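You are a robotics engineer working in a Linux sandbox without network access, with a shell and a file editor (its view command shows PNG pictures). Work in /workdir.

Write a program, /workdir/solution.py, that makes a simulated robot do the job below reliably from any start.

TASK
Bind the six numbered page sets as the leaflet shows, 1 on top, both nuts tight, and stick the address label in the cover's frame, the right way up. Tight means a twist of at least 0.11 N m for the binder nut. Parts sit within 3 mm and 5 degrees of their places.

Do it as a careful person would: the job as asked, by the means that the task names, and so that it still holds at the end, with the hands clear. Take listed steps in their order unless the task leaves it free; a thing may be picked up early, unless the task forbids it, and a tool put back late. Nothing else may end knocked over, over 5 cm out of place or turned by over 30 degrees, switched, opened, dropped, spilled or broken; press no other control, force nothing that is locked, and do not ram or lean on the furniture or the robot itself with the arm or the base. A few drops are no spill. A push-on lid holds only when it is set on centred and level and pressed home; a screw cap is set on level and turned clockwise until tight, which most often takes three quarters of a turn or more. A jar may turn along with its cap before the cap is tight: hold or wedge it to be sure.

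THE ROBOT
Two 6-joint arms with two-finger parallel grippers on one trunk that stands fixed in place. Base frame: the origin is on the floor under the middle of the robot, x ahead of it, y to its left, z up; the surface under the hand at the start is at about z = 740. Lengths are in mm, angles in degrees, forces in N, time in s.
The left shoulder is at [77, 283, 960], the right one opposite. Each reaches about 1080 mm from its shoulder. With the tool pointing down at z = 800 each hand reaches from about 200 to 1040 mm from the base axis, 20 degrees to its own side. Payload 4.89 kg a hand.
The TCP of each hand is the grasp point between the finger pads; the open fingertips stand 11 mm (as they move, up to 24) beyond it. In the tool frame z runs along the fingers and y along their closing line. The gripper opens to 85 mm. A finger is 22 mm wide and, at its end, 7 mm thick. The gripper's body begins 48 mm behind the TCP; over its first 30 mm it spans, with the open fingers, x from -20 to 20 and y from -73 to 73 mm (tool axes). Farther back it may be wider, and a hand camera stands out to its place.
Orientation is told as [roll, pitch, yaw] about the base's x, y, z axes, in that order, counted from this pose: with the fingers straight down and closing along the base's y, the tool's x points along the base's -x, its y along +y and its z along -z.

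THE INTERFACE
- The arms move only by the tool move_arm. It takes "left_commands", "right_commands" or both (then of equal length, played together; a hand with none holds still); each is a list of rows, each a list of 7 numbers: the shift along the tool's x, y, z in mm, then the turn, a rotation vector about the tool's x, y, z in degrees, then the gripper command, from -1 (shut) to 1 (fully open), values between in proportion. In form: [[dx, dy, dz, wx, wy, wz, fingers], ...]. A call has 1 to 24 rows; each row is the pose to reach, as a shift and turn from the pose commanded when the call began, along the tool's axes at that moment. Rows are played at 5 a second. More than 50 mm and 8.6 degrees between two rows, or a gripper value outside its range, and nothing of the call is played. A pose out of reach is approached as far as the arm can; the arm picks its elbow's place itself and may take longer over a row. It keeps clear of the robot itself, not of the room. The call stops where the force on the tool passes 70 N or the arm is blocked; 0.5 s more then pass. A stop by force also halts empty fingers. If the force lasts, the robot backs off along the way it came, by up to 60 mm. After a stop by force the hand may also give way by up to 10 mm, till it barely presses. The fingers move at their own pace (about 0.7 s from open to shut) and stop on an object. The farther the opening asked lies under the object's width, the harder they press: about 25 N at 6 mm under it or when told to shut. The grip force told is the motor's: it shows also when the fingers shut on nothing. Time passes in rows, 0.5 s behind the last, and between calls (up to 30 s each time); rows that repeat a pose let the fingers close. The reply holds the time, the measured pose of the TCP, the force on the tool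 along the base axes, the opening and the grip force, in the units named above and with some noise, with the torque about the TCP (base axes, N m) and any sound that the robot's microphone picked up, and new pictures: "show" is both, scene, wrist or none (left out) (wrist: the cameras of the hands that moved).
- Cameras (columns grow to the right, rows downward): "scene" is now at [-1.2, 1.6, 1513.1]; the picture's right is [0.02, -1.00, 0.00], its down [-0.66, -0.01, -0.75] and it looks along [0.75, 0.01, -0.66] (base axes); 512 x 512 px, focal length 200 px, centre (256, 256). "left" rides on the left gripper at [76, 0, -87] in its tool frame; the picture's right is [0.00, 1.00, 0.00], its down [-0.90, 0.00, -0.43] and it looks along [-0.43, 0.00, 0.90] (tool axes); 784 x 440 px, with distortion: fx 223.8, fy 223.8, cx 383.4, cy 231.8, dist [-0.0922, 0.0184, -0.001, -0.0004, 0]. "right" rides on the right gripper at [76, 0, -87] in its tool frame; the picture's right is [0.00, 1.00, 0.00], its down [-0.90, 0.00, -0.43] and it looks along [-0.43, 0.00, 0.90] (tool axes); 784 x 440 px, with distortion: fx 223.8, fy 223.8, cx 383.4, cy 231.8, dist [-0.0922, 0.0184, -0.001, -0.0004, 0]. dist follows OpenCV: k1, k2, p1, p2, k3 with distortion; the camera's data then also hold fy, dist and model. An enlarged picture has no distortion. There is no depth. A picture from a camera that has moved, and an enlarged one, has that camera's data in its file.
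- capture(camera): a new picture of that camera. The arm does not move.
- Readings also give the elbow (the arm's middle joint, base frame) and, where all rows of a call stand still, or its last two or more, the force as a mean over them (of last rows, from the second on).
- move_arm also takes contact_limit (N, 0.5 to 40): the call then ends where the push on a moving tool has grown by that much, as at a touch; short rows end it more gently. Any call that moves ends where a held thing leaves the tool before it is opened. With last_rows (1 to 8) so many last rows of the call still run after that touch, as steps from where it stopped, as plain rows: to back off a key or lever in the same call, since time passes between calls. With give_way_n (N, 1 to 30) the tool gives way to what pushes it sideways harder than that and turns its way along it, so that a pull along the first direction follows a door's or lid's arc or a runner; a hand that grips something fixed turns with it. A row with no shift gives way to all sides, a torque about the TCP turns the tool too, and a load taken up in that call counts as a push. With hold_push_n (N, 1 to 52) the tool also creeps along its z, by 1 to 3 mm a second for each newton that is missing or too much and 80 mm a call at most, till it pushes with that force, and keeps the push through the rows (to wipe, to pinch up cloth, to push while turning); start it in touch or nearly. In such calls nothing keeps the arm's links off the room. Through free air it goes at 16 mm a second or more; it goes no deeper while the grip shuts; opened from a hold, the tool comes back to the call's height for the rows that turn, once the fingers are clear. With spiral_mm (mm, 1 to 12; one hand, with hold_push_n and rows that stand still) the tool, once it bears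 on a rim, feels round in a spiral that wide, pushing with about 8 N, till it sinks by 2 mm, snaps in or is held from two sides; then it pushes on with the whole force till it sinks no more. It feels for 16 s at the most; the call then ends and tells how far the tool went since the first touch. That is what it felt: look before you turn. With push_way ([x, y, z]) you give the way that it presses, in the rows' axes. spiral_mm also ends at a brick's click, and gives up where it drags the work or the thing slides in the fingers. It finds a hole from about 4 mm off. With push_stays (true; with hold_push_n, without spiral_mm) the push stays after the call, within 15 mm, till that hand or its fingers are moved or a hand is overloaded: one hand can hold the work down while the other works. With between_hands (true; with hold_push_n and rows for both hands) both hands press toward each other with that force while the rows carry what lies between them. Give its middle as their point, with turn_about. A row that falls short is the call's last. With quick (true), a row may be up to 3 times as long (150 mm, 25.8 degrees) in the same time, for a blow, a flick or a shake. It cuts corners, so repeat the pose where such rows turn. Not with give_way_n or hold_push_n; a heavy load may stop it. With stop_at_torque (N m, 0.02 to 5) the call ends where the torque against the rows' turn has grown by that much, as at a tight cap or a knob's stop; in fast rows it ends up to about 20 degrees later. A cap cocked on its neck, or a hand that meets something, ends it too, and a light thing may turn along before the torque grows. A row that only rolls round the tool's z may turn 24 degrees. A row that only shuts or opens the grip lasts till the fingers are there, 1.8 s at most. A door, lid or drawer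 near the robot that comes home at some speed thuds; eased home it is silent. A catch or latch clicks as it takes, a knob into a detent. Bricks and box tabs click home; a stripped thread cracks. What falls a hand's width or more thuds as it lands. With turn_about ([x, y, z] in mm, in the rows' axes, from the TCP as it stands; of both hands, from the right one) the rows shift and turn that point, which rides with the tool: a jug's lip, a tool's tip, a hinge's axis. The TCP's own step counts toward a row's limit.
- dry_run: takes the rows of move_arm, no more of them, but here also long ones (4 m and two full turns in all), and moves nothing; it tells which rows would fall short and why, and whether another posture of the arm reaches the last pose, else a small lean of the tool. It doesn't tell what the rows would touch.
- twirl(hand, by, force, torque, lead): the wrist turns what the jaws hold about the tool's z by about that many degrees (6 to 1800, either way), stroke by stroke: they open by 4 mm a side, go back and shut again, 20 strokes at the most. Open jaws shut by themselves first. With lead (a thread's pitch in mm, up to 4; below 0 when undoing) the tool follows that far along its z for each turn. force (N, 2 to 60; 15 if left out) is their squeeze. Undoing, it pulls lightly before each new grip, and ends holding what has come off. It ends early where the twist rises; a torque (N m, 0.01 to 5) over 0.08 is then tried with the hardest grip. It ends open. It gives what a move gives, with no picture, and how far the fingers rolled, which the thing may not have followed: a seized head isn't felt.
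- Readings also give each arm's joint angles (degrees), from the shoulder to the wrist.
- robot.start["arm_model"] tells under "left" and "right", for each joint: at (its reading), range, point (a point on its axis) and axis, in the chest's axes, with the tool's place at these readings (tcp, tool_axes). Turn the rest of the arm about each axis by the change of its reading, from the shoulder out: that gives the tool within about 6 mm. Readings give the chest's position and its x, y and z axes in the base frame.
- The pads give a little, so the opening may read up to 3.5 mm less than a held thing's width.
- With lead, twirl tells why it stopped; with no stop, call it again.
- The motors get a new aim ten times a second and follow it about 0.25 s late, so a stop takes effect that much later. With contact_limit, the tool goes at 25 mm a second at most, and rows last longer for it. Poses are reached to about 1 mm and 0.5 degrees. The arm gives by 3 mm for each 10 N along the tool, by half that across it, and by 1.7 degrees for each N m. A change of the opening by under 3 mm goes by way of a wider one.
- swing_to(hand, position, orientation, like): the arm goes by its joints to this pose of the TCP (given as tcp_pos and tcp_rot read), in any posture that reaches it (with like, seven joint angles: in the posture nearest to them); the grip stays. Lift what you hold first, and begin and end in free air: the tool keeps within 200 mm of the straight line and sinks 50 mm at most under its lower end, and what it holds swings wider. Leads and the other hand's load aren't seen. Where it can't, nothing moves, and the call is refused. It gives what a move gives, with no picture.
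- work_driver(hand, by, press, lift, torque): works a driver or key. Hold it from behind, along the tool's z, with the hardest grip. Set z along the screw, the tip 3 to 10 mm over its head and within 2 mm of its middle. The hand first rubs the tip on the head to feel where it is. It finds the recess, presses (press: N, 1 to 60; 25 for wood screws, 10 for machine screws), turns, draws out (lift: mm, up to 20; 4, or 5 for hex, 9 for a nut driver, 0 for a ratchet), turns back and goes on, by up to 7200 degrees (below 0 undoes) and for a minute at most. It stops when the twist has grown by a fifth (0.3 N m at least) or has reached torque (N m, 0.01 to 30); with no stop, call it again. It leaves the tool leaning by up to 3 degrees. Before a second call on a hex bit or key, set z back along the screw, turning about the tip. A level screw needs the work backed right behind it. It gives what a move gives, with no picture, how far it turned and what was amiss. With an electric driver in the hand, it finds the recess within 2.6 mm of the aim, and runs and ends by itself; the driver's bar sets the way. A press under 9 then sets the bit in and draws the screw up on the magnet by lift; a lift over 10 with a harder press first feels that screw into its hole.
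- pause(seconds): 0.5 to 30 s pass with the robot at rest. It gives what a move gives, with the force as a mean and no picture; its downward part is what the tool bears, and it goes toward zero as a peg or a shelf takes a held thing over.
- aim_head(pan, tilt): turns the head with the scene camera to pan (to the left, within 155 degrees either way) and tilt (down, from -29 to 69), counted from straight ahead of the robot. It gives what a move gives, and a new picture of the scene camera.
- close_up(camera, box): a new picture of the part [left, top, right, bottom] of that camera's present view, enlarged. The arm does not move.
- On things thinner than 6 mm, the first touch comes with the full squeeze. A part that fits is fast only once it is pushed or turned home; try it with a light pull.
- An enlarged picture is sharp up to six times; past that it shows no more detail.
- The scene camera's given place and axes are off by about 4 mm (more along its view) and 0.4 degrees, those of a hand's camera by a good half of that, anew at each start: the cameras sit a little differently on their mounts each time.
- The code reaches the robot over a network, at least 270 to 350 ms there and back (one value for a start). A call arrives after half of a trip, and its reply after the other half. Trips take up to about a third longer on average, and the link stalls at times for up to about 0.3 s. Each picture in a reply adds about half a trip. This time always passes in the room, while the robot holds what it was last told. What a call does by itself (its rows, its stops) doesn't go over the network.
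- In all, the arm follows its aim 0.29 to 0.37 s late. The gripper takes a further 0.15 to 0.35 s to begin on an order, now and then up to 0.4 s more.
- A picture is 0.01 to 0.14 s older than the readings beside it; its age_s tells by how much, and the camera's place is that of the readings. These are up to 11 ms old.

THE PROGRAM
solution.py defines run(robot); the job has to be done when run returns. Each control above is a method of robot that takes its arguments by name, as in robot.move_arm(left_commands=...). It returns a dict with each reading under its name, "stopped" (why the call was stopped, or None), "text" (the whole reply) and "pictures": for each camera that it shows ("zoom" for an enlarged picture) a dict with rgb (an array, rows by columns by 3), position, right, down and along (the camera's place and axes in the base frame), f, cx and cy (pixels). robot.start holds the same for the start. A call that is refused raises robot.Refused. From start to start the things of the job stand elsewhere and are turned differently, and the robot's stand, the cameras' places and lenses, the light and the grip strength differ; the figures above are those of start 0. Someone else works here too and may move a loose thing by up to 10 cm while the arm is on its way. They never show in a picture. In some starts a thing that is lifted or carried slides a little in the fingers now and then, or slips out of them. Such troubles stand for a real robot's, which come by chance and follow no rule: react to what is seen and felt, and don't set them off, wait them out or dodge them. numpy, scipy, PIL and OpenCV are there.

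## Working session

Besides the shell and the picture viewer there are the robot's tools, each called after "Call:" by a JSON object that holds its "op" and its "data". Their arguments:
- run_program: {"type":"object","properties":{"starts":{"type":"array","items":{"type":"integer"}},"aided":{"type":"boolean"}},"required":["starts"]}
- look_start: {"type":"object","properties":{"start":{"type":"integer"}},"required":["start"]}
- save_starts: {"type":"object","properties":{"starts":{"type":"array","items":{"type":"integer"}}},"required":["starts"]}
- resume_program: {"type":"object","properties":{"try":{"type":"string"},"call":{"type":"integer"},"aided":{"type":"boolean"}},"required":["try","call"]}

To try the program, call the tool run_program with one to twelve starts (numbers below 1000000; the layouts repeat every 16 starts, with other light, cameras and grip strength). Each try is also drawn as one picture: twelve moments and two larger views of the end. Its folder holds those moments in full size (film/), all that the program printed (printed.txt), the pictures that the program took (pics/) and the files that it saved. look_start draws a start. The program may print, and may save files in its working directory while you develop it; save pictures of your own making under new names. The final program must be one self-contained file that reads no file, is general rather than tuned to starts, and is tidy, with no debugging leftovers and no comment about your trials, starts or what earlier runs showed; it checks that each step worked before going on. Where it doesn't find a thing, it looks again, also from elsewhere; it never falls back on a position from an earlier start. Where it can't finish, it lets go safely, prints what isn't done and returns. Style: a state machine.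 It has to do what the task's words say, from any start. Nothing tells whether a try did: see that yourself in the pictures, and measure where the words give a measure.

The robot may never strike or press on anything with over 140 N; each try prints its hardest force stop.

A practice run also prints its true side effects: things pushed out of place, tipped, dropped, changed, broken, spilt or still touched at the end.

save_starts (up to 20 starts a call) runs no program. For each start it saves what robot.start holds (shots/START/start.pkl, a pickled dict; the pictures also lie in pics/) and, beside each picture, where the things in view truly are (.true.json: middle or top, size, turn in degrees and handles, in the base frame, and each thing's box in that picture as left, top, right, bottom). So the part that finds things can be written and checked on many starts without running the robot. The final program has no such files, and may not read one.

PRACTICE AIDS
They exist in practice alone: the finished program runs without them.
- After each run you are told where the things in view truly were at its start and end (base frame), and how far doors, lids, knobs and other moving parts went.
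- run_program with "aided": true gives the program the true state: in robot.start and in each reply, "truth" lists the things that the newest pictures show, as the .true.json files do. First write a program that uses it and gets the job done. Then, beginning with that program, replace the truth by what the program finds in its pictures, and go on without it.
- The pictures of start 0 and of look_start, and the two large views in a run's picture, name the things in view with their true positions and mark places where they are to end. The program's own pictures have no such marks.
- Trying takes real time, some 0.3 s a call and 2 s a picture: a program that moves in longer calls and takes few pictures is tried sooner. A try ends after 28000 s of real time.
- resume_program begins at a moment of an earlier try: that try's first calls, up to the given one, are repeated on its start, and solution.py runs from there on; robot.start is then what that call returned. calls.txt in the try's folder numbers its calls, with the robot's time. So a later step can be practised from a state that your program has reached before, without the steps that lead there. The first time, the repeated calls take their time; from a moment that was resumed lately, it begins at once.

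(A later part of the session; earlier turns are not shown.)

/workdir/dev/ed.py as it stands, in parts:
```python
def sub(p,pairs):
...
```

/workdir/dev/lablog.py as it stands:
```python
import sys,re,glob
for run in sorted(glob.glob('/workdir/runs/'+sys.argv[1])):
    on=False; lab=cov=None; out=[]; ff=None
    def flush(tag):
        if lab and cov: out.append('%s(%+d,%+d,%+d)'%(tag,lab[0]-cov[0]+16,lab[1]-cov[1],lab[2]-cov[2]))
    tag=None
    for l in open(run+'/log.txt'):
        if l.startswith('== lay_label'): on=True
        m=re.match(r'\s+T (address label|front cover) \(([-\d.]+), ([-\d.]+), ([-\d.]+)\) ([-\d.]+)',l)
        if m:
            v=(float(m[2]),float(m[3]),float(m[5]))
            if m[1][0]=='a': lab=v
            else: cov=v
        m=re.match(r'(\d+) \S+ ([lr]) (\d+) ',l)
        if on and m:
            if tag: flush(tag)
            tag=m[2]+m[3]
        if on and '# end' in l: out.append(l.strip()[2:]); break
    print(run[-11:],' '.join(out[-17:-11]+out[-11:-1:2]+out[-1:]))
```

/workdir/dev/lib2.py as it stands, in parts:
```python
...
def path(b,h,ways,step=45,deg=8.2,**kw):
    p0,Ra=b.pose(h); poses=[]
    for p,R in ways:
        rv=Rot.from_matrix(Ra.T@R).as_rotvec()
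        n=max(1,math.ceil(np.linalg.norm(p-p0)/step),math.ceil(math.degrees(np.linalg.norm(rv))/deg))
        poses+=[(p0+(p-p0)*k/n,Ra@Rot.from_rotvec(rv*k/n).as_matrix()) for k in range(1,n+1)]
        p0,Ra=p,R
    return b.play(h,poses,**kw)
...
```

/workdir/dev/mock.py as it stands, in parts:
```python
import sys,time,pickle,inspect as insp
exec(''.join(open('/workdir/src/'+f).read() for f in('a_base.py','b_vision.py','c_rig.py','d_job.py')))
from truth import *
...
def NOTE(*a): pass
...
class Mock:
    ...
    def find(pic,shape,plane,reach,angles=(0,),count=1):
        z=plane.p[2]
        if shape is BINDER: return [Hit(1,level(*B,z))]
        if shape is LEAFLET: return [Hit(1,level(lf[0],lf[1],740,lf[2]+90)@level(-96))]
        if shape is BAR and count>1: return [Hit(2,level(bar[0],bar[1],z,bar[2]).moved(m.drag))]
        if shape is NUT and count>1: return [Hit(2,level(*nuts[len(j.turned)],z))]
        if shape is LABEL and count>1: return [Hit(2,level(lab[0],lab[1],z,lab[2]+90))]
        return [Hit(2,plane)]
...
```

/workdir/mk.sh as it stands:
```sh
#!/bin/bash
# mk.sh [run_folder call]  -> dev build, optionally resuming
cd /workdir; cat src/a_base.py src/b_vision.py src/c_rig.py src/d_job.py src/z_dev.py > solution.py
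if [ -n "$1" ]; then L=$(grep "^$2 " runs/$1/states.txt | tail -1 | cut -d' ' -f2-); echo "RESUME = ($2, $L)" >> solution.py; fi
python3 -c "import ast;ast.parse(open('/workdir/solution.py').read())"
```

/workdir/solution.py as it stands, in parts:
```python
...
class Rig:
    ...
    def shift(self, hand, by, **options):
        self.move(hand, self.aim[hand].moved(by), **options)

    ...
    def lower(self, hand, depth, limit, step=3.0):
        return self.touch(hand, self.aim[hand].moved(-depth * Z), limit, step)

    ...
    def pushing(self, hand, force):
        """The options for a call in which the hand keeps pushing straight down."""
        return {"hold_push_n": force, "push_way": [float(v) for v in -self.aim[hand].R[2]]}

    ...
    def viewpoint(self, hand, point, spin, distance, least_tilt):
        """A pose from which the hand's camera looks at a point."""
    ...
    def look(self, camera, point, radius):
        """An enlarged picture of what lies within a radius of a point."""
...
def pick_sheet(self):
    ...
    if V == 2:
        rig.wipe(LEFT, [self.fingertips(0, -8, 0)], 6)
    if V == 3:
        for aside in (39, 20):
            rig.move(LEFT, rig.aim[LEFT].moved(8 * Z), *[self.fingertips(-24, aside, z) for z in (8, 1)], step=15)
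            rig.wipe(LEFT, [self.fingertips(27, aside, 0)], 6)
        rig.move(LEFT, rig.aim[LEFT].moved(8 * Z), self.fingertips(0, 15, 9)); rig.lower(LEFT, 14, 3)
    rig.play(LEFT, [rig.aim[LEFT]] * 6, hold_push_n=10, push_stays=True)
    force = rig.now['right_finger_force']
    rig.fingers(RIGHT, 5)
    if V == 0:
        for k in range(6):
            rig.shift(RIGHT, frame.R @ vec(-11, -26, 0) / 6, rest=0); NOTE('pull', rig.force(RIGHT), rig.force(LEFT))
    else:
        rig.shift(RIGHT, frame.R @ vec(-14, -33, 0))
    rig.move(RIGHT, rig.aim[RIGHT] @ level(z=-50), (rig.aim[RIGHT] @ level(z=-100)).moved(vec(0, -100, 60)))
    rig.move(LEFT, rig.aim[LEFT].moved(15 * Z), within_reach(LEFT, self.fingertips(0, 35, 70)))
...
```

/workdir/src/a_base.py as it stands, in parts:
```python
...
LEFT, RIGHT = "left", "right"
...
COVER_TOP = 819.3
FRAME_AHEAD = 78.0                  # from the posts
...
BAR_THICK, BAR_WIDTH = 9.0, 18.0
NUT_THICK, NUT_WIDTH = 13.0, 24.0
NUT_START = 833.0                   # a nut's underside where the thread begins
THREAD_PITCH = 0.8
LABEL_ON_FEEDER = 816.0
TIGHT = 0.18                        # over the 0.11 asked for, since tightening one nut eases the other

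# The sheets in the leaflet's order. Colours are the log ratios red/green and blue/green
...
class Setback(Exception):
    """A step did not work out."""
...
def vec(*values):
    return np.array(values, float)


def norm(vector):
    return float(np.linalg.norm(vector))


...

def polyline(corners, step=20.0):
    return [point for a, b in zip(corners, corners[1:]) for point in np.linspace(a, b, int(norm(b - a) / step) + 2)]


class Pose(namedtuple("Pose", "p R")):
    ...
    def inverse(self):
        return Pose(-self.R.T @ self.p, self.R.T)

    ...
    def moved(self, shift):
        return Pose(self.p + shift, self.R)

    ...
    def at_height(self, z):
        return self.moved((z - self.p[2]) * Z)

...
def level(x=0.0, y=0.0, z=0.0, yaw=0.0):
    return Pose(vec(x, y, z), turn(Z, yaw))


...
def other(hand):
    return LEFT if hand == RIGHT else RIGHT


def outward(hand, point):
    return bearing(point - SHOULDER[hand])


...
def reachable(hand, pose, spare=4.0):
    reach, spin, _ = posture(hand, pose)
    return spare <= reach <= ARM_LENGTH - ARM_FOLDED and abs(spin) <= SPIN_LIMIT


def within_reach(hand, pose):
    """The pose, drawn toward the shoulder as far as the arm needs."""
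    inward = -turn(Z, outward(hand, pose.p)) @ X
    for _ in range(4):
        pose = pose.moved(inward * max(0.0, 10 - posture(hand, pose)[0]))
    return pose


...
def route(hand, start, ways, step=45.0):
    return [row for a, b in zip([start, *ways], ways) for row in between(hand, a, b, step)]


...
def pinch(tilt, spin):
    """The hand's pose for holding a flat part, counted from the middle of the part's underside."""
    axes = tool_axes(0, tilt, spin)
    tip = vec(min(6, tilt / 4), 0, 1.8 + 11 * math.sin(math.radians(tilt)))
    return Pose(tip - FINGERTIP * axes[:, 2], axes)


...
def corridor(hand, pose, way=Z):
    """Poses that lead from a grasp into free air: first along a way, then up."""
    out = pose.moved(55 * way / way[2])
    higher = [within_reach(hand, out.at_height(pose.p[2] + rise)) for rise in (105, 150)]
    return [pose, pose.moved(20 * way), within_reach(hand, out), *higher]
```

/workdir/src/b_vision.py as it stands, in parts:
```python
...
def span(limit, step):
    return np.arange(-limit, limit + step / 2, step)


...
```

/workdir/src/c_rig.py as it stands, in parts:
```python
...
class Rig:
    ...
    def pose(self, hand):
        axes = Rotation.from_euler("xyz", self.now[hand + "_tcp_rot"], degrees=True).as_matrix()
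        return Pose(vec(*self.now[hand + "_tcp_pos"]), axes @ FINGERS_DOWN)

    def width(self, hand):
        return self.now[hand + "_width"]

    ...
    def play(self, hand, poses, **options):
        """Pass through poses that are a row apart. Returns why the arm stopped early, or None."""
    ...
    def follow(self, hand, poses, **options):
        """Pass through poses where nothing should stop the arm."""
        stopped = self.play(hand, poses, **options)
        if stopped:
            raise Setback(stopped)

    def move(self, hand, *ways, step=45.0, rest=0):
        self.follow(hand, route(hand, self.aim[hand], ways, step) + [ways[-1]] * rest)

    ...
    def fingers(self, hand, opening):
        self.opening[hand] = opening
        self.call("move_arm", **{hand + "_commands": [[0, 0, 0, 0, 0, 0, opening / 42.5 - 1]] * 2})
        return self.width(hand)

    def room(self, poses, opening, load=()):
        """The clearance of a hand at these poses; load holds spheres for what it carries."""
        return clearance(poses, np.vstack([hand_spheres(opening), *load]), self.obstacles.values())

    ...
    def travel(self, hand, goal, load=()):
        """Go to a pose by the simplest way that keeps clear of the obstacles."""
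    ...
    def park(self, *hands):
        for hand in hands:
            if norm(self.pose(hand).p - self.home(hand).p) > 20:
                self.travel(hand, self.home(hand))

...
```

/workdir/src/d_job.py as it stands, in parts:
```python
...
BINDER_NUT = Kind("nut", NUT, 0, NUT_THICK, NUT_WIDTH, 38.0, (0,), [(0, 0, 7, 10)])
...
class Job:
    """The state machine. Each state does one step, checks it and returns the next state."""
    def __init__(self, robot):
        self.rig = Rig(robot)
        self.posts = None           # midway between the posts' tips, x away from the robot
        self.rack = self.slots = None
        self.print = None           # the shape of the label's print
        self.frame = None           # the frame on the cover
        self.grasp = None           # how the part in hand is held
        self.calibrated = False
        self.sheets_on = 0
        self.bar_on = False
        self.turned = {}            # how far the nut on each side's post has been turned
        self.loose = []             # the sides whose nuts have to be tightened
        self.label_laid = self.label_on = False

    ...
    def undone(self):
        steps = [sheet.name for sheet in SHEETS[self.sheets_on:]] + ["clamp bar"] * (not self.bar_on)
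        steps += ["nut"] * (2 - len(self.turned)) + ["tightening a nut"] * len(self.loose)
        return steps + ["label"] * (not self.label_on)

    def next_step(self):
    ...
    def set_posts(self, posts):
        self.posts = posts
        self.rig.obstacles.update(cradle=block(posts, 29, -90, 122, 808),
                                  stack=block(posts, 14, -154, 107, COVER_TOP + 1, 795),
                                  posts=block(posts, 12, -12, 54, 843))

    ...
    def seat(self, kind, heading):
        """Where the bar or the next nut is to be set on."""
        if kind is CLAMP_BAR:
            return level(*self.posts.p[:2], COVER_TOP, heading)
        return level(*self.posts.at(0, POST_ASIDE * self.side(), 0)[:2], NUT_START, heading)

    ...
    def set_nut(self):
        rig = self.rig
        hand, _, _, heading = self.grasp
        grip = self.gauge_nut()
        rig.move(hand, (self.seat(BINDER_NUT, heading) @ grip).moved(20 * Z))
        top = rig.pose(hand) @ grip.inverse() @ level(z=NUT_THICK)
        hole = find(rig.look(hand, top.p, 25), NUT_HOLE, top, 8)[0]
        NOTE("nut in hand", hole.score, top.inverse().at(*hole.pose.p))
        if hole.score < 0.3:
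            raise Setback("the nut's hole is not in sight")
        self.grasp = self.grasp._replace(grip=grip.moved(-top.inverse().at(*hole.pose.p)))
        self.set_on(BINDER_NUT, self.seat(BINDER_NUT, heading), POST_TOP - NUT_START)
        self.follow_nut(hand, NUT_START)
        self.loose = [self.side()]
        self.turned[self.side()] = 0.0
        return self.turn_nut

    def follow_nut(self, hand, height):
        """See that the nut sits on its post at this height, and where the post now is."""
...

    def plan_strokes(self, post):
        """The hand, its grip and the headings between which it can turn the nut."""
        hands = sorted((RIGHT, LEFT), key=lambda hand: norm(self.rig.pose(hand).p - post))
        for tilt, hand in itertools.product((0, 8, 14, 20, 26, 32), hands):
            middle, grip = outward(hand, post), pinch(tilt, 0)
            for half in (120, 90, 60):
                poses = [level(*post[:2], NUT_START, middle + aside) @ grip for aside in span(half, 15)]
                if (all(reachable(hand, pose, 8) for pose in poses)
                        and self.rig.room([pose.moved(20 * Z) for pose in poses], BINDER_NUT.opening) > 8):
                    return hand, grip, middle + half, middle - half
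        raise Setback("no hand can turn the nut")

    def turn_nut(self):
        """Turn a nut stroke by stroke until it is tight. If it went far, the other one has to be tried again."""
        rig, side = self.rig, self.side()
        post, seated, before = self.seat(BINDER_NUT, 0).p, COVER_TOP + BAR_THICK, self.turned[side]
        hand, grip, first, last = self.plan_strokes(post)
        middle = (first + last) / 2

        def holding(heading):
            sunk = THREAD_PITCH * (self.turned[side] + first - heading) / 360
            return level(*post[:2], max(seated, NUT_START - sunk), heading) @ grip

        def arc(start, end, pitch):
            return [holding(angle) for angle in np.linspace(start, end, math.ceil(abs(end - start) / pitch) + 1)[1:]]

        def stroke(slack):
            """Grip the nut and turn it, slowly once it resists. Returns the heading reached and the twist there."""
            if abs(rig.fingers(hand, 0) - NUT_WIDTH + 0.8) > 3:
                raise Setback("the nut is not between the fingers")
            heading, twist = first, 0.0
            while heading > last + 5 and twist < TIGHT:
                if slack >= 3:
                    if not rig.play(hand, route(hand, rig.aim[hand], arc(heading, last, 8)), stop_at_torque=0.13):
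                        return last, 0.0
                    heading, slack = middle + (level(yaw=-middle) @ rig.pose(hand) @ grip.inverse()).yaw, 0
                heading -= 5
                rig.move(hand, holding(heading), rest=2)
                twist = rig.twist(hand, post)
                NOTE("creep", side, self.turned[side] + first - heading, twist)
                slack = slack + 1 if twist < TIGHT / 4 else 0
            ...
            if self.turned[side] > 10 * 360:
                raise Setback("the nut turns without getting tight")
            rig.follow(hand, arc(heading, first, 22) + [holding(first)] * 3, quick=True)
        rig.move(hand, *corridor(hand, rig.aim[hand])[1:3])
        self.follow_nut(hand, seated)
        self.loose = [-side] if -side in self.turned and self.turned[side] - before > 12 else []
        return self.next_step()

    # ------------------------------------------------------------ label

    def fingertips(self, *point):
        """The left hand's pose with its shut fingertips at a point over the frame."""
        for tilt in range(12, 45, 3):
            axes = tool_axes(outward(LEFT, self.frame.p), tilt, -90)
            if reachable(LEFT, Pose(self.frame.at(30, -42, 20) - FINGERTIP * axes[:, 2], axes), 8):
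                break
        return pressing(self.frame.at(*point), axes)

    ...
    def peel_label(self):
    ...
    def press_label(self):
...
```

```bash
cd /workdir; cat dev/ed.py; grep -h "torque" runs/039_start*/log.txt | grep -v "^   #" | awk '{print $0}' | cut -c1-230 | head -12; echo; for r in runs/039_start*; do echo -n "$r: "; grep "creep" $r/log.txt | awk '$4<1900{c++} END{print c+0}'; done; python3 dev/lablog.py '039*' | cut -c1-200 | head -40
```

```text
def sub(p,pairs):
    p='/workdir/src/'+p
    s=open(p).read()
    for a,b in pairs:
        if isinstance(a,tuple):
            assert s.count(a[0])==1,(p,a,s.count(a[0]))
            i=s.index(a[0]); j=s.index(a[1],i) if a[1] else len(s); s=s[:i]+b+s[j:]
        else:
            assert s.count(a)==1,(p,a,s.count(a)); s=s.replace(a,b)
    open(p,'w').write(s)
343 718.5 l 15 [919.2, 59.1, 856.0] [-0.1, -14.1, -0.8] F [1.4, -1.1, 0.7] T [-0.02, 0.0, -0.01] w 23.6 stopped in row 6 (left hand): the torque grew by the amount asked; the commanded pose is now the measured one
392 785.3 l 3 [920.5, 61.2, 855.4] [-0.2, -13.7, -63.1] F [0.3, 0.2, 1.3] T [0.02, -0.04, -0.28] w 21.8 stopped in row 2 (left hand): the torque grew by the amount asked; the commanded pose is now the measured one
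424 830.9 l 13 [919.6, 58.8, 855.8] [0.0, -14.0, 14.2] F [0.7, 0.9, -0.4] T [0.02, 0.01, -0.29] w 22.2 stopped in row 2 (left hand): the torque grew by the amount asked; the commanded pose is now the measured one
504 943.9 l 15 [919.0, 57.1, 855.7] [-0.2, -14.0, 36.7] F [1.4, -0.6, 0.4] T [-0.02, -0.06, 0.0] w 23.2 stopped in row 2 (left hand): the torque grew by the amount asked; the commanded pose is now the measured one
529 978.0 l 12 [919.4, 59.0, 855.6] [0.0, -14.0, 0.3] F [0.9, -0.5, 0.0] T [0.04, 0.03, -0.1] w 21.9 stopped in row 3 (left hand): the torque grew by the amount asked; the commanded pose is now the measured one
566 1028.0 l 5 [919.8, 61.1, 855.3] [0.1, -13.8, -46.2] F [0.1, 0.3, 0.5] T [-0.01, 0.01, -0.24] w 22.0 stopped in row 2 (left hand): the torque grew by the amount asked; the commanded pose is now the measured one
660 1250.4 l 24 [920.9, 138.7, 853.1] [-0.2, -0.2, 64.6] F [0.0, -0.3, -0.2] T [0.02, -0.01, -0.01] w 23.5 stopped in row 6 (left hand): the torque grew by the amount asked; the commanded pose is now the measured one
765 1397.1 l 10 [918.5, 58.9, 855.2] [-0.1, -13.8, -5.0] F [0.2, -1.0, -0.2] T [0.04, -0.01, -0.2] w 22.3 stopped in row 2 (left hand): the torque grew by the amount asked; the commanded pose is now the measured one
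830 1491.9 l 24 [920.2, 140.2, 853.9] [0.0, 0.2, 80.3] F [-0.3, 0.0, 0.6] T [-0.02, -0.01, -0.21] w 21.9 stopped in row 3 (left hand): the torque grew by the amount asked; the commanded pose is now the measured one
863 1538.9 l 23 [919.3, 140.3, 852.4] [0.0, 0.3, 33.0] F [-0.8, 1.1, -0.6] T [0.01, 0.01, -0.13] w 22.4 stopped in row 3 (left hand): the torque grew by the amount asked; the commanded pose is now the measured one
916 1613.5 l 9 [915.1, 58.8, 856.0] [0.2, -14.0, -15.1] F [-1.3, 1.3, 0.6] T [0.08, 0.01, -0.12] w 22.4 stopped in row 2 (left hand): the torque grew by the amount asked; the commanded pose is now the measured one
945 1658.5 l 24 [916.5, 138.6, 853.1] [-0.2, -0.1, 77.8] F [0.2, 1.5, 1.0] T [0.01, 0.0, -0.1] w 22.2 stopped in row 3 (left hand): the torque grew by the amount asked; the commanded pose is now the measured one

runs/039_start49: 0
runs/039_start50: 0
runs/039_start52: 0
runs/039_start55: 0
runs/039_start56: 0
runs/039_start58: 0
runs/039_start60: 0
runs/039_start62: 0
runs/039_start63: 0
runs/039_start65: 0
runs/039_start73: 0
runs/039_start77: 0
039_start49 l8(+2,+2,+1) l6(+2,+1,+1) r2(+2,+1,+1) r10(+2,+1,+1) r5(+2,+1,+1) l4(+2,+0,+1) l12(+6,+0,+1) l12(+0,+1,+1) l12(+0,+1,+1) l12(+0,+1,+1) l12(+0,+1,+1) end 1.209 [-0.43  0.43  0.3 ] 0.5
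039_start50 l8(+0,+1,+1) l6(+1,+0,+1) r2(+1,+1,+0) r10(+1,+0,+0) r5(+1,+0,+0) l4(+1,+0,+0) l12(+0,+0,+0) l12(+0,+0,+0) l12(+2,+0,+1) l12(+2,+0,+1) l12(+2,+0,+1) end 1.19 [-0.3   0.04  0.3 ] 0.0
039_start52 l8(+1,+1,+1) l6(+2,+0,+0) r2(+2,+0,+0) r10(+1,+0,+0) r5(+1,+0,+0) l4(+1,+0,+0) l12(+1,+0,+0) l12(+2,+0,+0) l12(+2,-1,+0) l12(+0,+0,-1) l12(+1,+0,-1) end 1.188 [ 0.59 -0.25  0.3 ] 0.0
039_start55 
039_start56 l8(+0,+1,+0) l6(+0,+1,+0) r2(+0,+1,+0) r10(-1,+0,+0) r5(+0,+0,+0) l4(+0,+0,+0) l12(-1,-1,+1) l12(-1,+0,+0) l12(-1,+0,+0) l12(-1,+0,+0) l12(-1,+0,+0) end 1.142 [-0.8  -0.54  0.3 ] 0.0
039_start58 l8(+0,+1,+0) l6(+1,+0,-1) r2(+1,+0,-1) r10(+1,+0,-1) r5(+1,+0,-1) l4(+1,-1,-1) l12(+1,-1,-1) l12(+1,-1,+0) l12(+2,-1,+0) l12(+2,-1,+0) l12(+2,-1,+0) end 1.135 [ 1.42 -0.92  0.3 ] -0.5
039_start60 l8(-1,+3,+0) l6(-1,+2,-1) r2(-1,+2,+0) r10(-2,-1,-1) r5(-2,-1,-1) l4(-2,-1,-1) l12(-2,-1,-2) l12(-1,-1,-1) l12(+0,-1,-1) l12(+0,-1,-1) l12(+1,-1,-1) end 1.183 [-1.69 -2.53  0.3 ] -1.0
039_start62 l8(+1,+1,+2) l6(+2,+0,+1) r2(+2,+1,+1) r10(+1,-1,+0) r5(+1,-1,+0) l4(+1,-1,+1) l12(+1,-1,+0) l12(+2,-1,+1) l12(+2,-1,+1) l12(+3,-1,+1) l12(+3,-1,+1) end 1.105 [0.18 0.44 0.3 ] -1.0
039_start63 l8(+1,+0,-1) l6(+1,-1,-1) r2(+1,+0,-1) r10(+1,-1,-2) r5(+1,-1,-2) l4(+1,-1,-1) l12(+1,-2,-1) l12(+1,-2,-1) l12(+1,-2,-1) l12(+2,-2,-1) l12(+2,-2,-1) end 1.225 [ 0.81 -0.73  0.3 ] -1.0
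039_start65 
039_start73 l8(+1,+1,+0) l6(+1,+0,+0) r2(+2,+0,-1) r10(+0,-2,-1) r5(+0,-2,-1) l4(+0,-2,-1) l12(+0,-2,-1) l12(+1,-2,-1) l12(+1,-2,-1) l12(+2,-2,-1) l12(+2,-2,-1) end 1.179 [ 0.85 -0.84  0.3 ] -2.0
039_start77 l8(-2,+1,+0) l6(-1,+0,-1) r2(-1,+0,-1) r10(-2,-1,-1) r5(-1,-1,-1) l4(-2,-1,-1) l12(-1,+0,-1) l12(+0,-1,-1) l12(+1,+0,-1) l12(+0,+0,-1) l12(+0,+0,+0) end 1.071 [ 0.35 -0.54  0.3 ] -1.0
```

```bash
cd /workdir; for s in 55 77; do awk '/REF/{f=1} f&&/TRIAL creep/{exit} f' runs/041_start$s/log.txt | grep -E " w |creep" | sed -E 's/.* T (\[[^]]*\]) w ([0-9.]+) .*/\1 w \2/' | paste - - | tail -14; echo; done; sed -n 1,60p dev/probe.py; cat dev/nutlog.py
```

```text
   # creep -1 4.0 0.043	[-0.05, -0.05, 0.07] w 21.8
   # creep -1 9.0 0.048	[0.06, 0.01, 0.08] w 21.8
   # creep -1 15.0 0.062	[0.0, 0.02, 0.09] w 21.8
   # creep -1 20.0 0.063	[-0.04, -0.04, 0.13] w 21.8
   # creep -1 24.0 0.053	[0.02, 0.02, 0.12] w 22.2
   # creep -1 29.0 0.06	[0.0, -0.01, 0.16] w 22.2
   # creep -1 34.0 0.101	[-0.04, 0.02, 0.17] w 22.2
   # creep -1 38.0 0.11	[0.01, -0.04, 0.23] w 22.2
   # creep -1 43.0 0.145	[-0.17, -0.01, 0.19] w 22.2
   # creep -1 48.0 0.14	[-0.14, 0.04, 0.16] w 22.7
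   # creep -1 51.0 0.13	[-0.01, -0.01, 0.01] w 38.0
[0.01, 0.07, -0.03] w 38.0	[0.0, -0.03, 0.01] w 38.0
[0.02, 0.0, -0.01] w 38.0	[-0.05, -0.02, 0.02] w 21.9
[-0.04, -0.04, 0.21] w 22.3	

   # creep -1 6.0 0.032	[0.0, 0.02, 0.09] w 21.9
   # creep -1 10.0 0.048	[-0.01, -0.02, 0.04] w 21.9
   # creep -1 16.0 0.04	[-0.01, -0.01, 0.12] w 21.9
   # creep -1 20.0 0.063	[-0.14, -0.08, 0.14] w 21.9
   # creep -1 26.0 0.075	[0.02, -0.05, 0.14] w 21.9
   # creep -1 31.0 0.092	[-0.2, -0.03, 0.16] w 21.9
   # creep -1 35.0 0.07	[-0.03, 0.02, 0.15] w 21.9
   # creep -1 40.0 0.093	[0.03, -0.03, 0.13] w 21.9
   # creep -1 45.0 0.088	[-0.02, 0.01, 0.17] w 21.9
   # creep -1 50.0 0.094	[0.04, 0.14, 0.24] w 22.4
   # creep -1 55.0 0.116	[-0.01, 0.02, 0.02] w 38.4
[0.0, 0.01, -0.03] w 38.4	[0.0, -0.01, 0.0] w 38.4
[0.01, -0.01, 0.0] w 38.4	[0.09, 0.11, 0.02] w 22.0
[-0.02, 0.04, 0.27] w 22.0	


_finish = Job.finish
def finish(self):
    rig = self.rig
    if not hasattr(self, 'probed') and self.label_on:
        self.probed = True
        for side in (1, -1):
            top = (self.posts @ level(0, side * POST_ASIDE)).at_height(COVER_TOP + BAR_THICK + NUT_THICK)
            hand = LEFT
            hole = find(rig.look(hand, top.p, 25), NUT_HOLE, top, 7)[0]
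            NOTE('probe hole', hole.score, hole.pose.p - top.p)
            self.set_posts(self.posts.moved(hole.pose.p - top.p))
            post = self.posts.at(0, side * POST_ASIDE, 0)
            hand, grip, first, last = self.plan_strokes(post)
            pose = lambda a: level(*post[:2], COVER_TOP + BAR_THICK, (first + last) / 2 - a) @ grip
            rig.park(other(hand)); rig.opening[hand] = 38.0
            ways = corridor(hand, pose(0)); rig.travel(hand, ways[2]); rig.move(hand, ways[1]); rig.move(hand, ways[0], step=8, rest=3)
            NOTE('probe free', rig.twist(hand, post))
            rig.fingers(hand, 0)
            for a in (1.5, 3):
                rig.move(hand, pose(a), rest=3); NOTE('probe', side, a, rig.twist(hand, post), rig.twist(hand, post), rig.force(hand))
            rig.fingers(hand, 38.0); rig.move(hand, *corridor(hand, rig.aim[hand])[1:3])
    return _finish(self)
Job.finish = finish
import sys,re
run=sys.argv[1]; lim=int(sys.argv[2]) if len(sys.argv)>2 else 60; skip=int(sys.argv[3]) if len(sys.argv)>3 else 0
nuts={}; out=[]; hand=None
for l in open('/workdir/runs/%s/log.txt'%run):
    m=re.match(r'\s+T binder nut \(([-\d.]+), ([-\d.]+), ([-\d.]+)\) ([-\d.]+)',l)
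    if m and float(m[3])>830 and float(m[3])<841: nuts[round(float(m[2])/40+0.0)]=(float(m[1]),float(m[2]),float(m[4]))
    m=re.match(r'(\d+) \S+ ([lr]) \d+ \[(.*?)\] \[(.*?)\] F \[(.*?)\] T \[(.*?)\] w (\S+)',l)
    if m: hand=(m[1],m[2],eval(m[3]),eval(m[4]),eval(m[5]),float(m[7]))
    if l.startswith('== turn') or l.startswith('== finish'): out.append(l.strip())
    if '# creep' in l or re.search('# probe -?1 ',l):
        p=l.split(); y=hand[2][1]
        ks=sorted(nuts,key=lambda k:abs(nuts[k][1]-y)); n=nuts[ks[0]]; o=nuts[ks[-1]]
        out.append('%s %s s%s %7.1f tw %5.2f hand %6.1f nut %5.0f rel %5.1f w %.1f F %s  n %s,%s other %s'%(hand[0],hand[1],p[2],float(p[3]),float(p[4]),hand[3][2],n[2],(hand[3][2]-n[2])%360,hand[5],hand[4],n[0],n[1],o))
print('\n'.join(out[skip:skip+lim]))
```

```bash
cd /workdir; cat > /tmp/e.py <<'EOF'
import sys; sys.path.insert(0,'/workdir/dev')
from ed import sub
sub('a_base.py',[("""TIGHT = 0.18                        # over the 0.11 asked for, since tightening one nut eases the other
""","""TIGHT = 0.11                        # the twist asked for
WELL_TIGHT = 0.16                   # the twist aimed at, as far as the grip bears it
""")])
sub('d_job.py',[
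("""        self.loose = [self.side()]
        self.turned[self.side()] = 0.0
        return self.turn_nut
""","""        side = self.side()
        self.loose = [side, -side, side] if self.turned else [side]     # tightening one nut eases the other
        self.turned[side] = 0.0
        return self.turn_nut
"""),
("""        self.loose = []             # the sides whose nuts have to be tightened
""","""        self.loose = []             # the sides whose nuts are to be tightened, in turn
"""),
("""        steps += ["nut"] * (2 - len(self.turned)) + ["tightening a nut"] * len(self.loose)
""","""        steps += ["nut"] * (2 - len(self.turned)) + ["tightening"] * bool(self.loose)
"""),
(("    def plan_strokes(self, post):","    # ------------------------------------------------------------ label"),
'''    def plan_strokes(self, post):
        """The hand, its grip and the headings between which it turns the nut, whole eighths of a turn apart."""
        hands = sorted((RIGHT, LEFT), key=lambda hand: norm(self.rig.pose(hand).p - post))
        for tilt, hand in itertools.product((0, 8, 14, 20, 26, 32), hands):
            middle, grip = outward(hand, post), pinch(tilt, 0)
            for half in (112.5, 90, 67.5):
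                poses = [level(*post[:2], NUT_START, middle + aside) @ grip for aside in span(half, 15)]
                if (all(reachable(hand, pose, 8) for pose in poses)
                        and self.rig.room([pose.moved(20 * Z) for pose in poses], BINDER_NUT.opening) > 8):
                    return hand, grip, middle + half, middle - half
        raise Setback("no hand can turn the nut")

    def turn_nut(self):
        """Turn a nut briskly while it runs free, then in small steps with the twist measured."""
        rig, side = self.rig, self.side()
        post, seated = self.seat(BINDER_NUT, 0).p, COVER_TOP + BAR_THICK
        hand, grip, first, last = self.plan_strokes(post)

        def holding(heading, ahead=0.0):
            sunk = THREAD_PITCH * (self.turned[side] + ahead) / 360
            return level(*post[:2], max(seated, NUT_START - sunk), heading) @ grip

        def take_hold():
            if abs(rig.fingers(hand, 0) - NUT_WIDTH + 0.8) > 3:
                raise Setback("the nut is not between the fingers")
            return rig.width(hand)

        def screw(start, end, **options):
            """Returns the heading reached."""
            rows = route(hand, rig.aim[hand], [holding(angle, start - angle) for angle in steps(start, end, 8)])
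            if rig.play(hand, rows + rows[-1:] * 2, **options):
                middle = (start + end) / 2
                end = middle + (level(yaw=-middle) @ rig.pose(hand) @ grip.inverse()).yaw
            self.turned[side] += start - end
            return end

        rig.park(other(hand))
        rig.opening[hand] = BINDER_NUT.opening
        ways = corridor(hand, holding(first))
        rig.travel(hand, ways[2])
        rig.move(hand, ways[1])
        rig.move(hand, ways[0], step=8, rest=3)
        heading, narrowest, greatest = first, take_hold(), 0.0
        easy_steps = 0 if self.turned[side] else 3
        for _ in range(70):
            if heading <= last:
                rig.fingers(hand, BINDER_NUT.opening)
                rig.follow(hand, [holding(angle) for angle in steps(last, first, 22) + [first] * 3], quick=True)
                heading, narrowest = first, take_hold()
            if easy_steps >= 3:
                heading = screw(heading, last, stop_at_torque=0.09)
                easy_steps = 0 if rig.now["stopped"] else 3
                continue
            heading = screw(heading, max(last, heading - 5))
            twist = rig.twist(hand, post)
            NOTE("creep", side, self.turned[side], twist)
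            greatest, narrowest = max(greatest, twist), min(narrowest, rig.width(hand))
            riding_over_corners = rig.width(hand) > narrowest + 1.2
            if greatest >= (TIGHT if riding_over_corners else WELL_TIGHT):
                break
            easy_steps = easy_steps + 1 if greatest < TIGHT / 2 and not riding_over_corners else 0
        else:
            raise Setback("the nut does not get tight")
        rig.fingers(hand, BINDER_NUT.opening)
        rig.move(hand, *corridor(hand, rig.aim[hand])[1:3])
        self.follow_nut(hand, seated)
        self.loose.pop(0)
        return self.next_step()

'''),
])
sub('a_base.py',[("""def polyline(corners, step=20.0):""",'''def steps(start, end, size):
    """Even steps of at most a size that lead from start to end."""
    return list(np.linspace(start, end, math.ceil(abs(end - start) / size) + 1)[1:])


def polyline(corners, step=20.0):''')])
EOF
python3 /tmp/e.py; grep -n "steps" src/*.py | head -20; sed -n 1,80p dev/mock.py
```

```text
src/a_base.py:92:def steps(start, end, size):
src/a_base.py:93:    """Even steps of at most a size that lead from start to end."""
src/c_rig.py:50:            steps = [self.aim[hand].inverse() @ pose for pose in batch]
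src/c_rig.py:52:                    for step in steps]
src/d_job.py:60:        steps = [sheet.name for sheet in SHEETS[self.sheets_on:]] + ["clamp bar"] * (not self.bar_on)
src/d_job.py:61:        steps += ["nut"] * (2 - len(self.turned)) + ["tightening"] * bool(self.loose)
src/d_job.py:62:        return steps + ["label"] * (not self.label_on)
src/d_job.py:578:        """Turn a nut briskly while it runs free, then in small steps with the twist measured."""
src/d_job.py:594:            rows = route(hand, rig.aim[hand], [holding(angle, start - angle) for angle in steps(start, end, 8)])
src/d_job.py:608:        easy_steps = 0 if self.turned[side] else 3
src/d_job.py:612:                rig.follow(hand, [holding(angle) for angle in steps(last, first, 22) + [first] * 3], quick=True)
src/d_job.py:614:            if easy_steps >= 3:
src/d_job.py:616:                easy_steps = 0 if rig.now["stopped"] else 3
src/d_job.py:625:            easy_steps = easy_steps + 1 if greatest < TIGHT / 2 and not riding_over_corners else 0
import sys,time,pickle,inspect as insp
exec(''.join(open('/workdir/src/'+f).read() for f in('a_base.py','b_vision.py','c_rig.py','d_job.py')))
from truth import *
np.set_printoptions(precision=0,suppress=True,linewidth=200)
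def NOTE(*a): pass
def state():
    return [f.function for f in insp.stack(0) if f.function in STATES_][0]
STATES_='survey calibrate pick_sheet thread_sheet check_sheet find_feeder pick_bar set_bar pick_nut set_nut turn_nut peel_label lay_label press_label inspect recover finish'.split()
class Mock:
    class Refused(Exception): pass
    def __init__(s,n):
        s.start=pickle.load(open('/workdir/shots/%d/start.pkl'%n,'rb')); s.r={k:v for k,v in s.start.items() if k!='pictures'}; s.r['stopped']=None
        s.drag=np.zeros(3); s.t=0; s.strokes=0; s.worst={}; s.n=n; s.calls=0; s.looks=0; s.z=0
    def flag(s,kind,v):
        k=(state(),kind); s.worst[k]=min(s.worst.get(k,1e9),round(v))
    def move_arm(s,left_commands=None,right_commands=None,**o):
        h=LEFT if left_commands else RIGHT; rows=left_commands or right_commands; rig=s.job.rig; st=state()
        assert 1<=len(rows)<=24
        p0=rig.pose(h); prev=p0; k=3 if o.get('quick') else 1
        O=rig.pose(other(h)); so=hand_spheres(rig.opening[other(h)]); co=O.p+so[:,:3]@O.R.T
        for r in rows:
            p=p0@Pose(vec(*r[:3]),turn(vec(*r[3:6]),1)); d=prev.inverse()@p; tv=turn_vector(d.R)
            if norm(d.p)>50*k or (norm(tv)>8.6*k): s.flag('ROWLIMIT',-norm(tv))
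            sp,j7,_=posture(h,p)
            if sp<3: s.flag('reach',sp)
            if abs(j7)>173: s.flag('spin',175-abs(j7))
            op=(r[6]+1)*42.5
            for name,b in rig.obstacles.items():
                if st in('pick_sheet',) and name=='rack' or st in('thread_sheet','pick_sheet','set_bar','set_nut','turn_nut','lay_label','press_label') and name in('stack','posts') or st=='peel_label' and name=='label': sph=hand_spheres(op); sph=sph[sph[:,3]>10]
                else: sph=hand_spheres(op)
                g=b.gap(p.p+sph[:,:3]@p.R.T,sph[:,3])
                if g<6: s.flag(name,g)
            w=p.at(0,0,-242); ww=w-SHOULDER[h]; sw=math.atan2(ww[1],ww[0])-math.asin(WRIST_ASIDE[h]/max(norm(ww[:2]),200)); ac=vec(-math.sin(sw),math.cos(sw),0); lk=np.cross(ac,p.R[:,2]); lk/=norm(lk)
            if (w+100*lk)[2]-40-740<30: s.flag('wrist1',(w+100*lk)[2]-780)
            sph=hand_spheres(op); c=p.p+sph[:,:3]@p.R.T
            g=(np.linalg.norm(c[:,None]-co[None],axis=2)-sph[:,3][:,None]-so[:,3][None]).min()
            if g<25: s.flag('HANDS',g)
            prev=p
        s.t+=len(rows)*0.2+1; s.calls+=1
        s.r[h+'_tcp_pos']=list(p.p); s.r[h+'_tcp_rot']=list(Rotation.from_matrix(p.R@FINGERS_DOWN).as_euler('xyz',degrees=True))
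        w={'pick_sheet':2.3,'thread_sheet':2.3,'pick_bar':17.7,'set_bar':17.7,'pick_nut':23,'set_nut':23,'turn_nut':23}.get(st,0.3)
        s.r[h+'_width']=max(op,w) if op<1 else op; s.r['stopped']=None
        if 'contact_limit' in o and (st in('set_nut','set_bar','lay_label') and p0.p[2]-p.p[2]>9 or st.startswith('pick') and o['contact_limit']==3): s.r['stopped']='touch'
        if s.r['stopped'] and 'gauge_nut' in [f.function for f in insp.stack(0)]: s.r[h+'_tcp_pos'][2]+=4
        if 'hold_push_n' in o and st.startswith('pick'): s.drag+=p.p-p0.p
        s.r['text']=''
        s.r[h+'_contact_force']=[0,0,0]; s.r[h+'_ft_torque']=[0,0,0]
        if 'stop_at_torque' in o:
            s.strokes+=1
            if s.strokes%10==0:
                s.r['stopped']='torque'; s.z=1; s.r[h+'_tcp_pos']=list(p0.p); s.r[h+'_tcp_rot']=list(Rotation.from_matrix(p0.R@FINGERS_DOWN).as_euler('xyz',degrees=True))
        if op>1: s.z=0
        if s.z or st=='turn_nut' and op<1 and s.job.turned[s.job.side()]>2100: s.r[h+'_ft_torque']=[0,0,0.3]
        return dict(s.r)
    def pause(s,seconds): return dict(s.r)
    def aim_head(s,**k): return dict(s.r,pictures={'scene':s.start['pictures']['scene']})
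    def close_up(s,camera,box):
        s.looks+=1; s.t+=0.6
        return {'pictures':{'zoom':dict(s.start['pictures'][camera],rgb=np.zeros((20,20,3),np.uint8))}}
def run1(n):
    global find,find_holes,find_post_tips,find_rack,fit_mount
    lab,nuts,bar,B,lf=L[n]; m=Mock(n); j=m.job=Job(m)
    def find(pic,shape,plane,reach,angles=(0,),count=1):
        z=plane.p[2]
        if shape is BINDER: return [Hit(1,level(*B,z))]
        if shape is LEAFLET: return [Hit(1,level(lf[0],lf[1],740,lf[2]+90)@level(-96))]
        if shape is BAR and count>1: return [Hit(2,level(bar[0],bar[1],z,bar[2]).moved(m.drag))]
        if shape is NUT and count>1: return [Hit(2,level(*nuts[len(j.turned)],z))]
        if shape is LABEL and count>1: return [Hit(2,level(lab[0],lab[1],z,lab[2]+90))]
        return [Hit(2,plane)]
    find_holes=lambda pic,plane,*a:plane
    find_post_tips=lambda pic,posts,*a:[posts.at(0,-40,0),posts.at(0,40,0)]
    find_rack=lambda *a:(level(B[0]-120,B[1]+290,800),[3,1,4,0,5,2,6])
    fit_mount=lambda s,p:(level(),p)
    t=time.time(); j.run()
    print(n,m.drag,'t',round(m.t),'calls',m.calls,'looks',m.looks,'cpu',round(time.time()-t),m.worst)
if __name__=='__main__':
    for n in map(int,sys.argv[1:]) if sys.argv[1:] else range(16): run1(n)
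```

```bash
cd /workdir; cat > /tmp/e.py <<'EOF'
import sys; sys.path.insert(0,'/workdir/dev')
from ed import sub
sub('a_base.py',[("def steps(start, end, size):","def stages(start, end, size):")])
sub('d_job.py',[("for angle in steps(start, end, 8)","for angle in stages(start, end, 8)"),("in steps(last, first, 22)","in stages(last, first, 22)"),
("if greatest < TIGHT / 2 and","if abs(twist) < TIGHT / 2 and")])
EOF
python3 /tmp/e.py
cat > dev/exp_label2.py <<'EOF'

import os
def pick_sheet(self):
    global COVER_TOP
    if hasattr(self, 'did'): return None
    self.did = True
    rig = self.rig; COVER_TOP = 802.0; self.set_posts(self.posts)
    self.peel_label()
    frame = self.frame = (self.posts @ level(-FRAME_AHEAD)).at_height(COVER_TOP)
    def watch():
        rig.opening[LEFT] = 85.0; rig.travel(LEFT, rig.viewpoint(LEFT, frame.p, -150, 215, 18))
    watch()
    grip = self.grasp.grip; wanted = frame @ level(-0.4, 1.0, 1.5); aim = wanted @ level(z=8.5)
    rig.move(RIGHT, aim @ level(-70, -60, 60) @ grip, aim @ level(z=36) @ grip); rig.move(RIGHT, aim @ grip, step=6)
    a = find(rig.look(LEFT, frame.p, 70), self.print, wanted, 22, span(15, 0.5))[0].pose
    V = int.from_bytes(os.urandom(2), 'big') % 4
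    rig.opening[LEFT] = 0.0
    rig.move(LEFT, within_reach(LEFT, self.fingertips(0, 35, 70)), self.fingertips(0, 20, 16))
    rig.lower(LEFT, 22, 3)
    if V >= 2:
        rig.play(LEFT, [rig.aim[LEFT]] * 5, **rig.pushing(LEFT, 10))
        for spot in ((-22, 38), (0, 38), (22, 38), (22, 18), (-22, 18)):
            rig.move(LEFT, rig.aim[LEFT].moved(6 * Z), *[self.fingertips(*spot, z) for z in (6, 1)], step=15)
            rig.play(LEFT, [rig.aim[LEFT]] * 6, **rig.pushing(LEFT, 8))
        rig.move(LEFT, rig.aim[LEFT].moved(6 * Z), *[self.fingertips(0, 15, z) for z in (6, 1)], step=15)
    rig.play(LEFT, [rig.aim[LEFT]] * 6, hold_push_n=10, push_stays=True)
    force = rig.now['right_finger_force']
    rig.fingers(RIGHT, 5)
    if V % 2 == 0:
        rig.shift(RIGHT, frame.R @ vec(-11, -26, 0), step=3)
    else:
        rig.shift(RIGHT, frame.R @ vec(-14, -33, 0))
    rig.move(RIGHT, rig.aim[RIGHT] @ level(z=-50), (rig.aim[RIGHT] @ level(z=-100)).moved(vec(0, -100, 60)))
    rig.move(LEFT, rig.aim[LEFT].moved(15 * Z), within_reach(LEFT, self.fingertips(0, 35, 70)))
    watch()
    b = find(rig.look(LEFT, frame.p, 70), self.print, frame.moved(0.3 * Z), 22, span(15, 0.5))[0].pose
    rig.opening[LEFT] = 0.0
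    rig.move(LEFT, within_reach(LEFT, self.fingertips(0, 35, 70)), self.fingertips(0, 20, 16))
    self.press_label(); watch()
    c = find(rig.look(LEFT, frame.p, 70), self.print, frame.moved(0.3 * Z), 22, span(15, 0.5))[0].pose
    NOTE('RESULT', V, force, (frame.R.T @ (b.p - a.p))[:2], b.yaw - a.yaw, (frame.R.T @ (c.p - a.p))[:2], c.yaw - a.yaw)
    return None
Job.pick_sheet = pick_sheet
EOF
./mk.sh; (cd dev; timeout 500 python3 mock.py 2>&1 | cut -c1-250); cat dev/exp_label2.py >> solution.py
```

```text
The binder is bound and labelled.
0 [-35. -61.  -0.] t 842 calls 312 looks 82 cpu 23 {('thread_sheet', 'wrist1'): 15, ('pick_sheet', 'rack'): 5, ('set_nut', 'cradle'): 6, ('peel_label', 'feeder'): 5, ('lay_label', 'HANDS'): 16}
The binder is bound and labelled.
1 [-138. -197.    0.] t 948 calls 352 looks 87 cpu 21 {('thread_sheet', 'wrist1'): 14, ('pick_sheet', 'rack'): 5, ('peel_label', 'feeder'): 5, ('lay_label', 'HANDS'): 19}
The binder is bound and labelled.
2 [-35.  61.   0.] t 909 calls 341 looks 82 cpu 19 {('thread_sheet', 'wrist1'): 15, ('pick_sheet', 'rack'): 5, ('peel_label', 'feeder'): 5, ('lay_label', 'HANDS'): 17}
The binder is bound and labelled.
3 [0. 0. 0.] t 824 calls 306 looks 77 cpu 12 {('thread_sheet', 'wrist1'): 15, ('pick_sheet', 'rack'): 5, ('set_nut', 'cradle'): 6, ('peel_label', 'feeder'): 5, ('lay_label', 'HANDS'): 16}
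The binder is bound and labelled.
4 [0. 0. 0.] t 818 calls 305 looks 77 cpu 14 {('thread_sheet', 'wrist1'): 15, ('pick_sheet', 'rack'): 5, ('set_nut', 'cradle'): 6, ('peel_label', 'feeder'): 5, ('lay_label', 'HANDS'): 16}
The binder is bound and labelled.
5 [0. 0. 0.] t 824 calls 306 looks 77 cpu 15 {('thread_sheet', 'wrist1'): 15, ('pick_sheet', 'rack'): 5, ('set_nut', 'cradle'): 6, ('peel_label', 'feeder'): 5, ('lay_label', 'HANDS'): 16}
The binder is bound and labelled.
6 [0. 0. 0.] t 870 calls 332 looks 77 cpu 13 {('thread_sheet', 'wrist1'): 15, ('pick_sheet', 'rack'): 5, ('peel_label', 'feeder'): 5, ('lay_label', 'HANDS'): 17}
The binder is bound and labelled.
7 [-35.  61.   0.] t 908 calls 341 looks 82 cpu 22 {('thread_sheet', 'wrist1'): 15, ('pick_sheet', 'rack'): 5, ('set_nut', 'cradle'): 6, ('peel_label', 'feeder'): 5, ('lay_label', 'HANDS'): 17}
The binder is bound and labelled.
8 [0. 0. 0.] t 881 calls 335 looks 77 cpu 12 {('thread_sheet', 'wrist1'): 15, ('pick_sheet', 'rack'): 5, ('peel_label', 'feeder'): 5, ('lay_label', 'HANDS'): 17}
The binder is bound and labelled.
9 [0. 0. 0.] t 811 calls 304 looks 77 cpu 9 {('thread_sheet', 'wrist1'): 15, ('pick_sheet', 'rack'): 5, ('set_nut', 'cradle'): 6, ('peel_label', 'feeder'): 5, ('lay_label', 'HANDS'): 16}
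The binder is bound and labelled.
10 [  12. -325.    0.] t 846 calls 311 looks 82 cpu 10 {('thread_sheet', 'wrist1'): 16, ('pick_sheet', 'rack'): 5, ('pick_bar', 'cradle'): 6, ('set_nut', 'cradle'): 6, ('peel_label', 'feeder'): 5, ('lay_label', 'HANDS'): 14}
The binder is bound and labelled.
11 [0. 0. 0.] t 936 calls 363 looks 77 cpu 7 {('thread_sheet', 'wrist1'): 15, ('pick_sheet', 'rack'): 5, ('peel_label', 'feeder'): 5, ('lay_label', 'HANDS'): 15}
The binder is bound and labelled.
12 [-35. -61.   0.] t 898 calls 340 looks 82 cpu 12 {('thread_sheet', 'wrist1'): 15, ('pick_sheet', 'rack'): 5, ('peel_label', 'feeder'): 5, ('lay_label', 'HANDS'): 17}
The binder is bound and labelled.
13 [0. 0. 0.] t 810 calls 304 looks 77 cpu 8 {('thread_sheet', 'wrist1'): 15, ('pick_sheet', 'rack'): 5, ('set_nut', 'cradle'): 6, ('peel_label', 'feeder'): 5, ('lay_label', 'HANDS'): 16}
The binder is bound and labelled.
14 [0. 0. 0.] t 865 calls 331 looks 77 cpu 7 {('thread_sheet', 'wrist1'): 15, ('pick_sheet', 'rack'): 5, ('peel_label', 'feeder'): 5, ('lay_label', 'HANDS'): 15}
The binder is bound and labelled.
15 [0. 0. 0.] t 811 calls 302 looks 77 cpu 7 {('thread_sheet', 'wrist1'): 16, ('pick_sheet', 'rack'): 5, ('set_nut', 'cradle'): 6, ('peel_label', 'feeder'): 5, ('lay_label', 'HANDS'): 14}
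```

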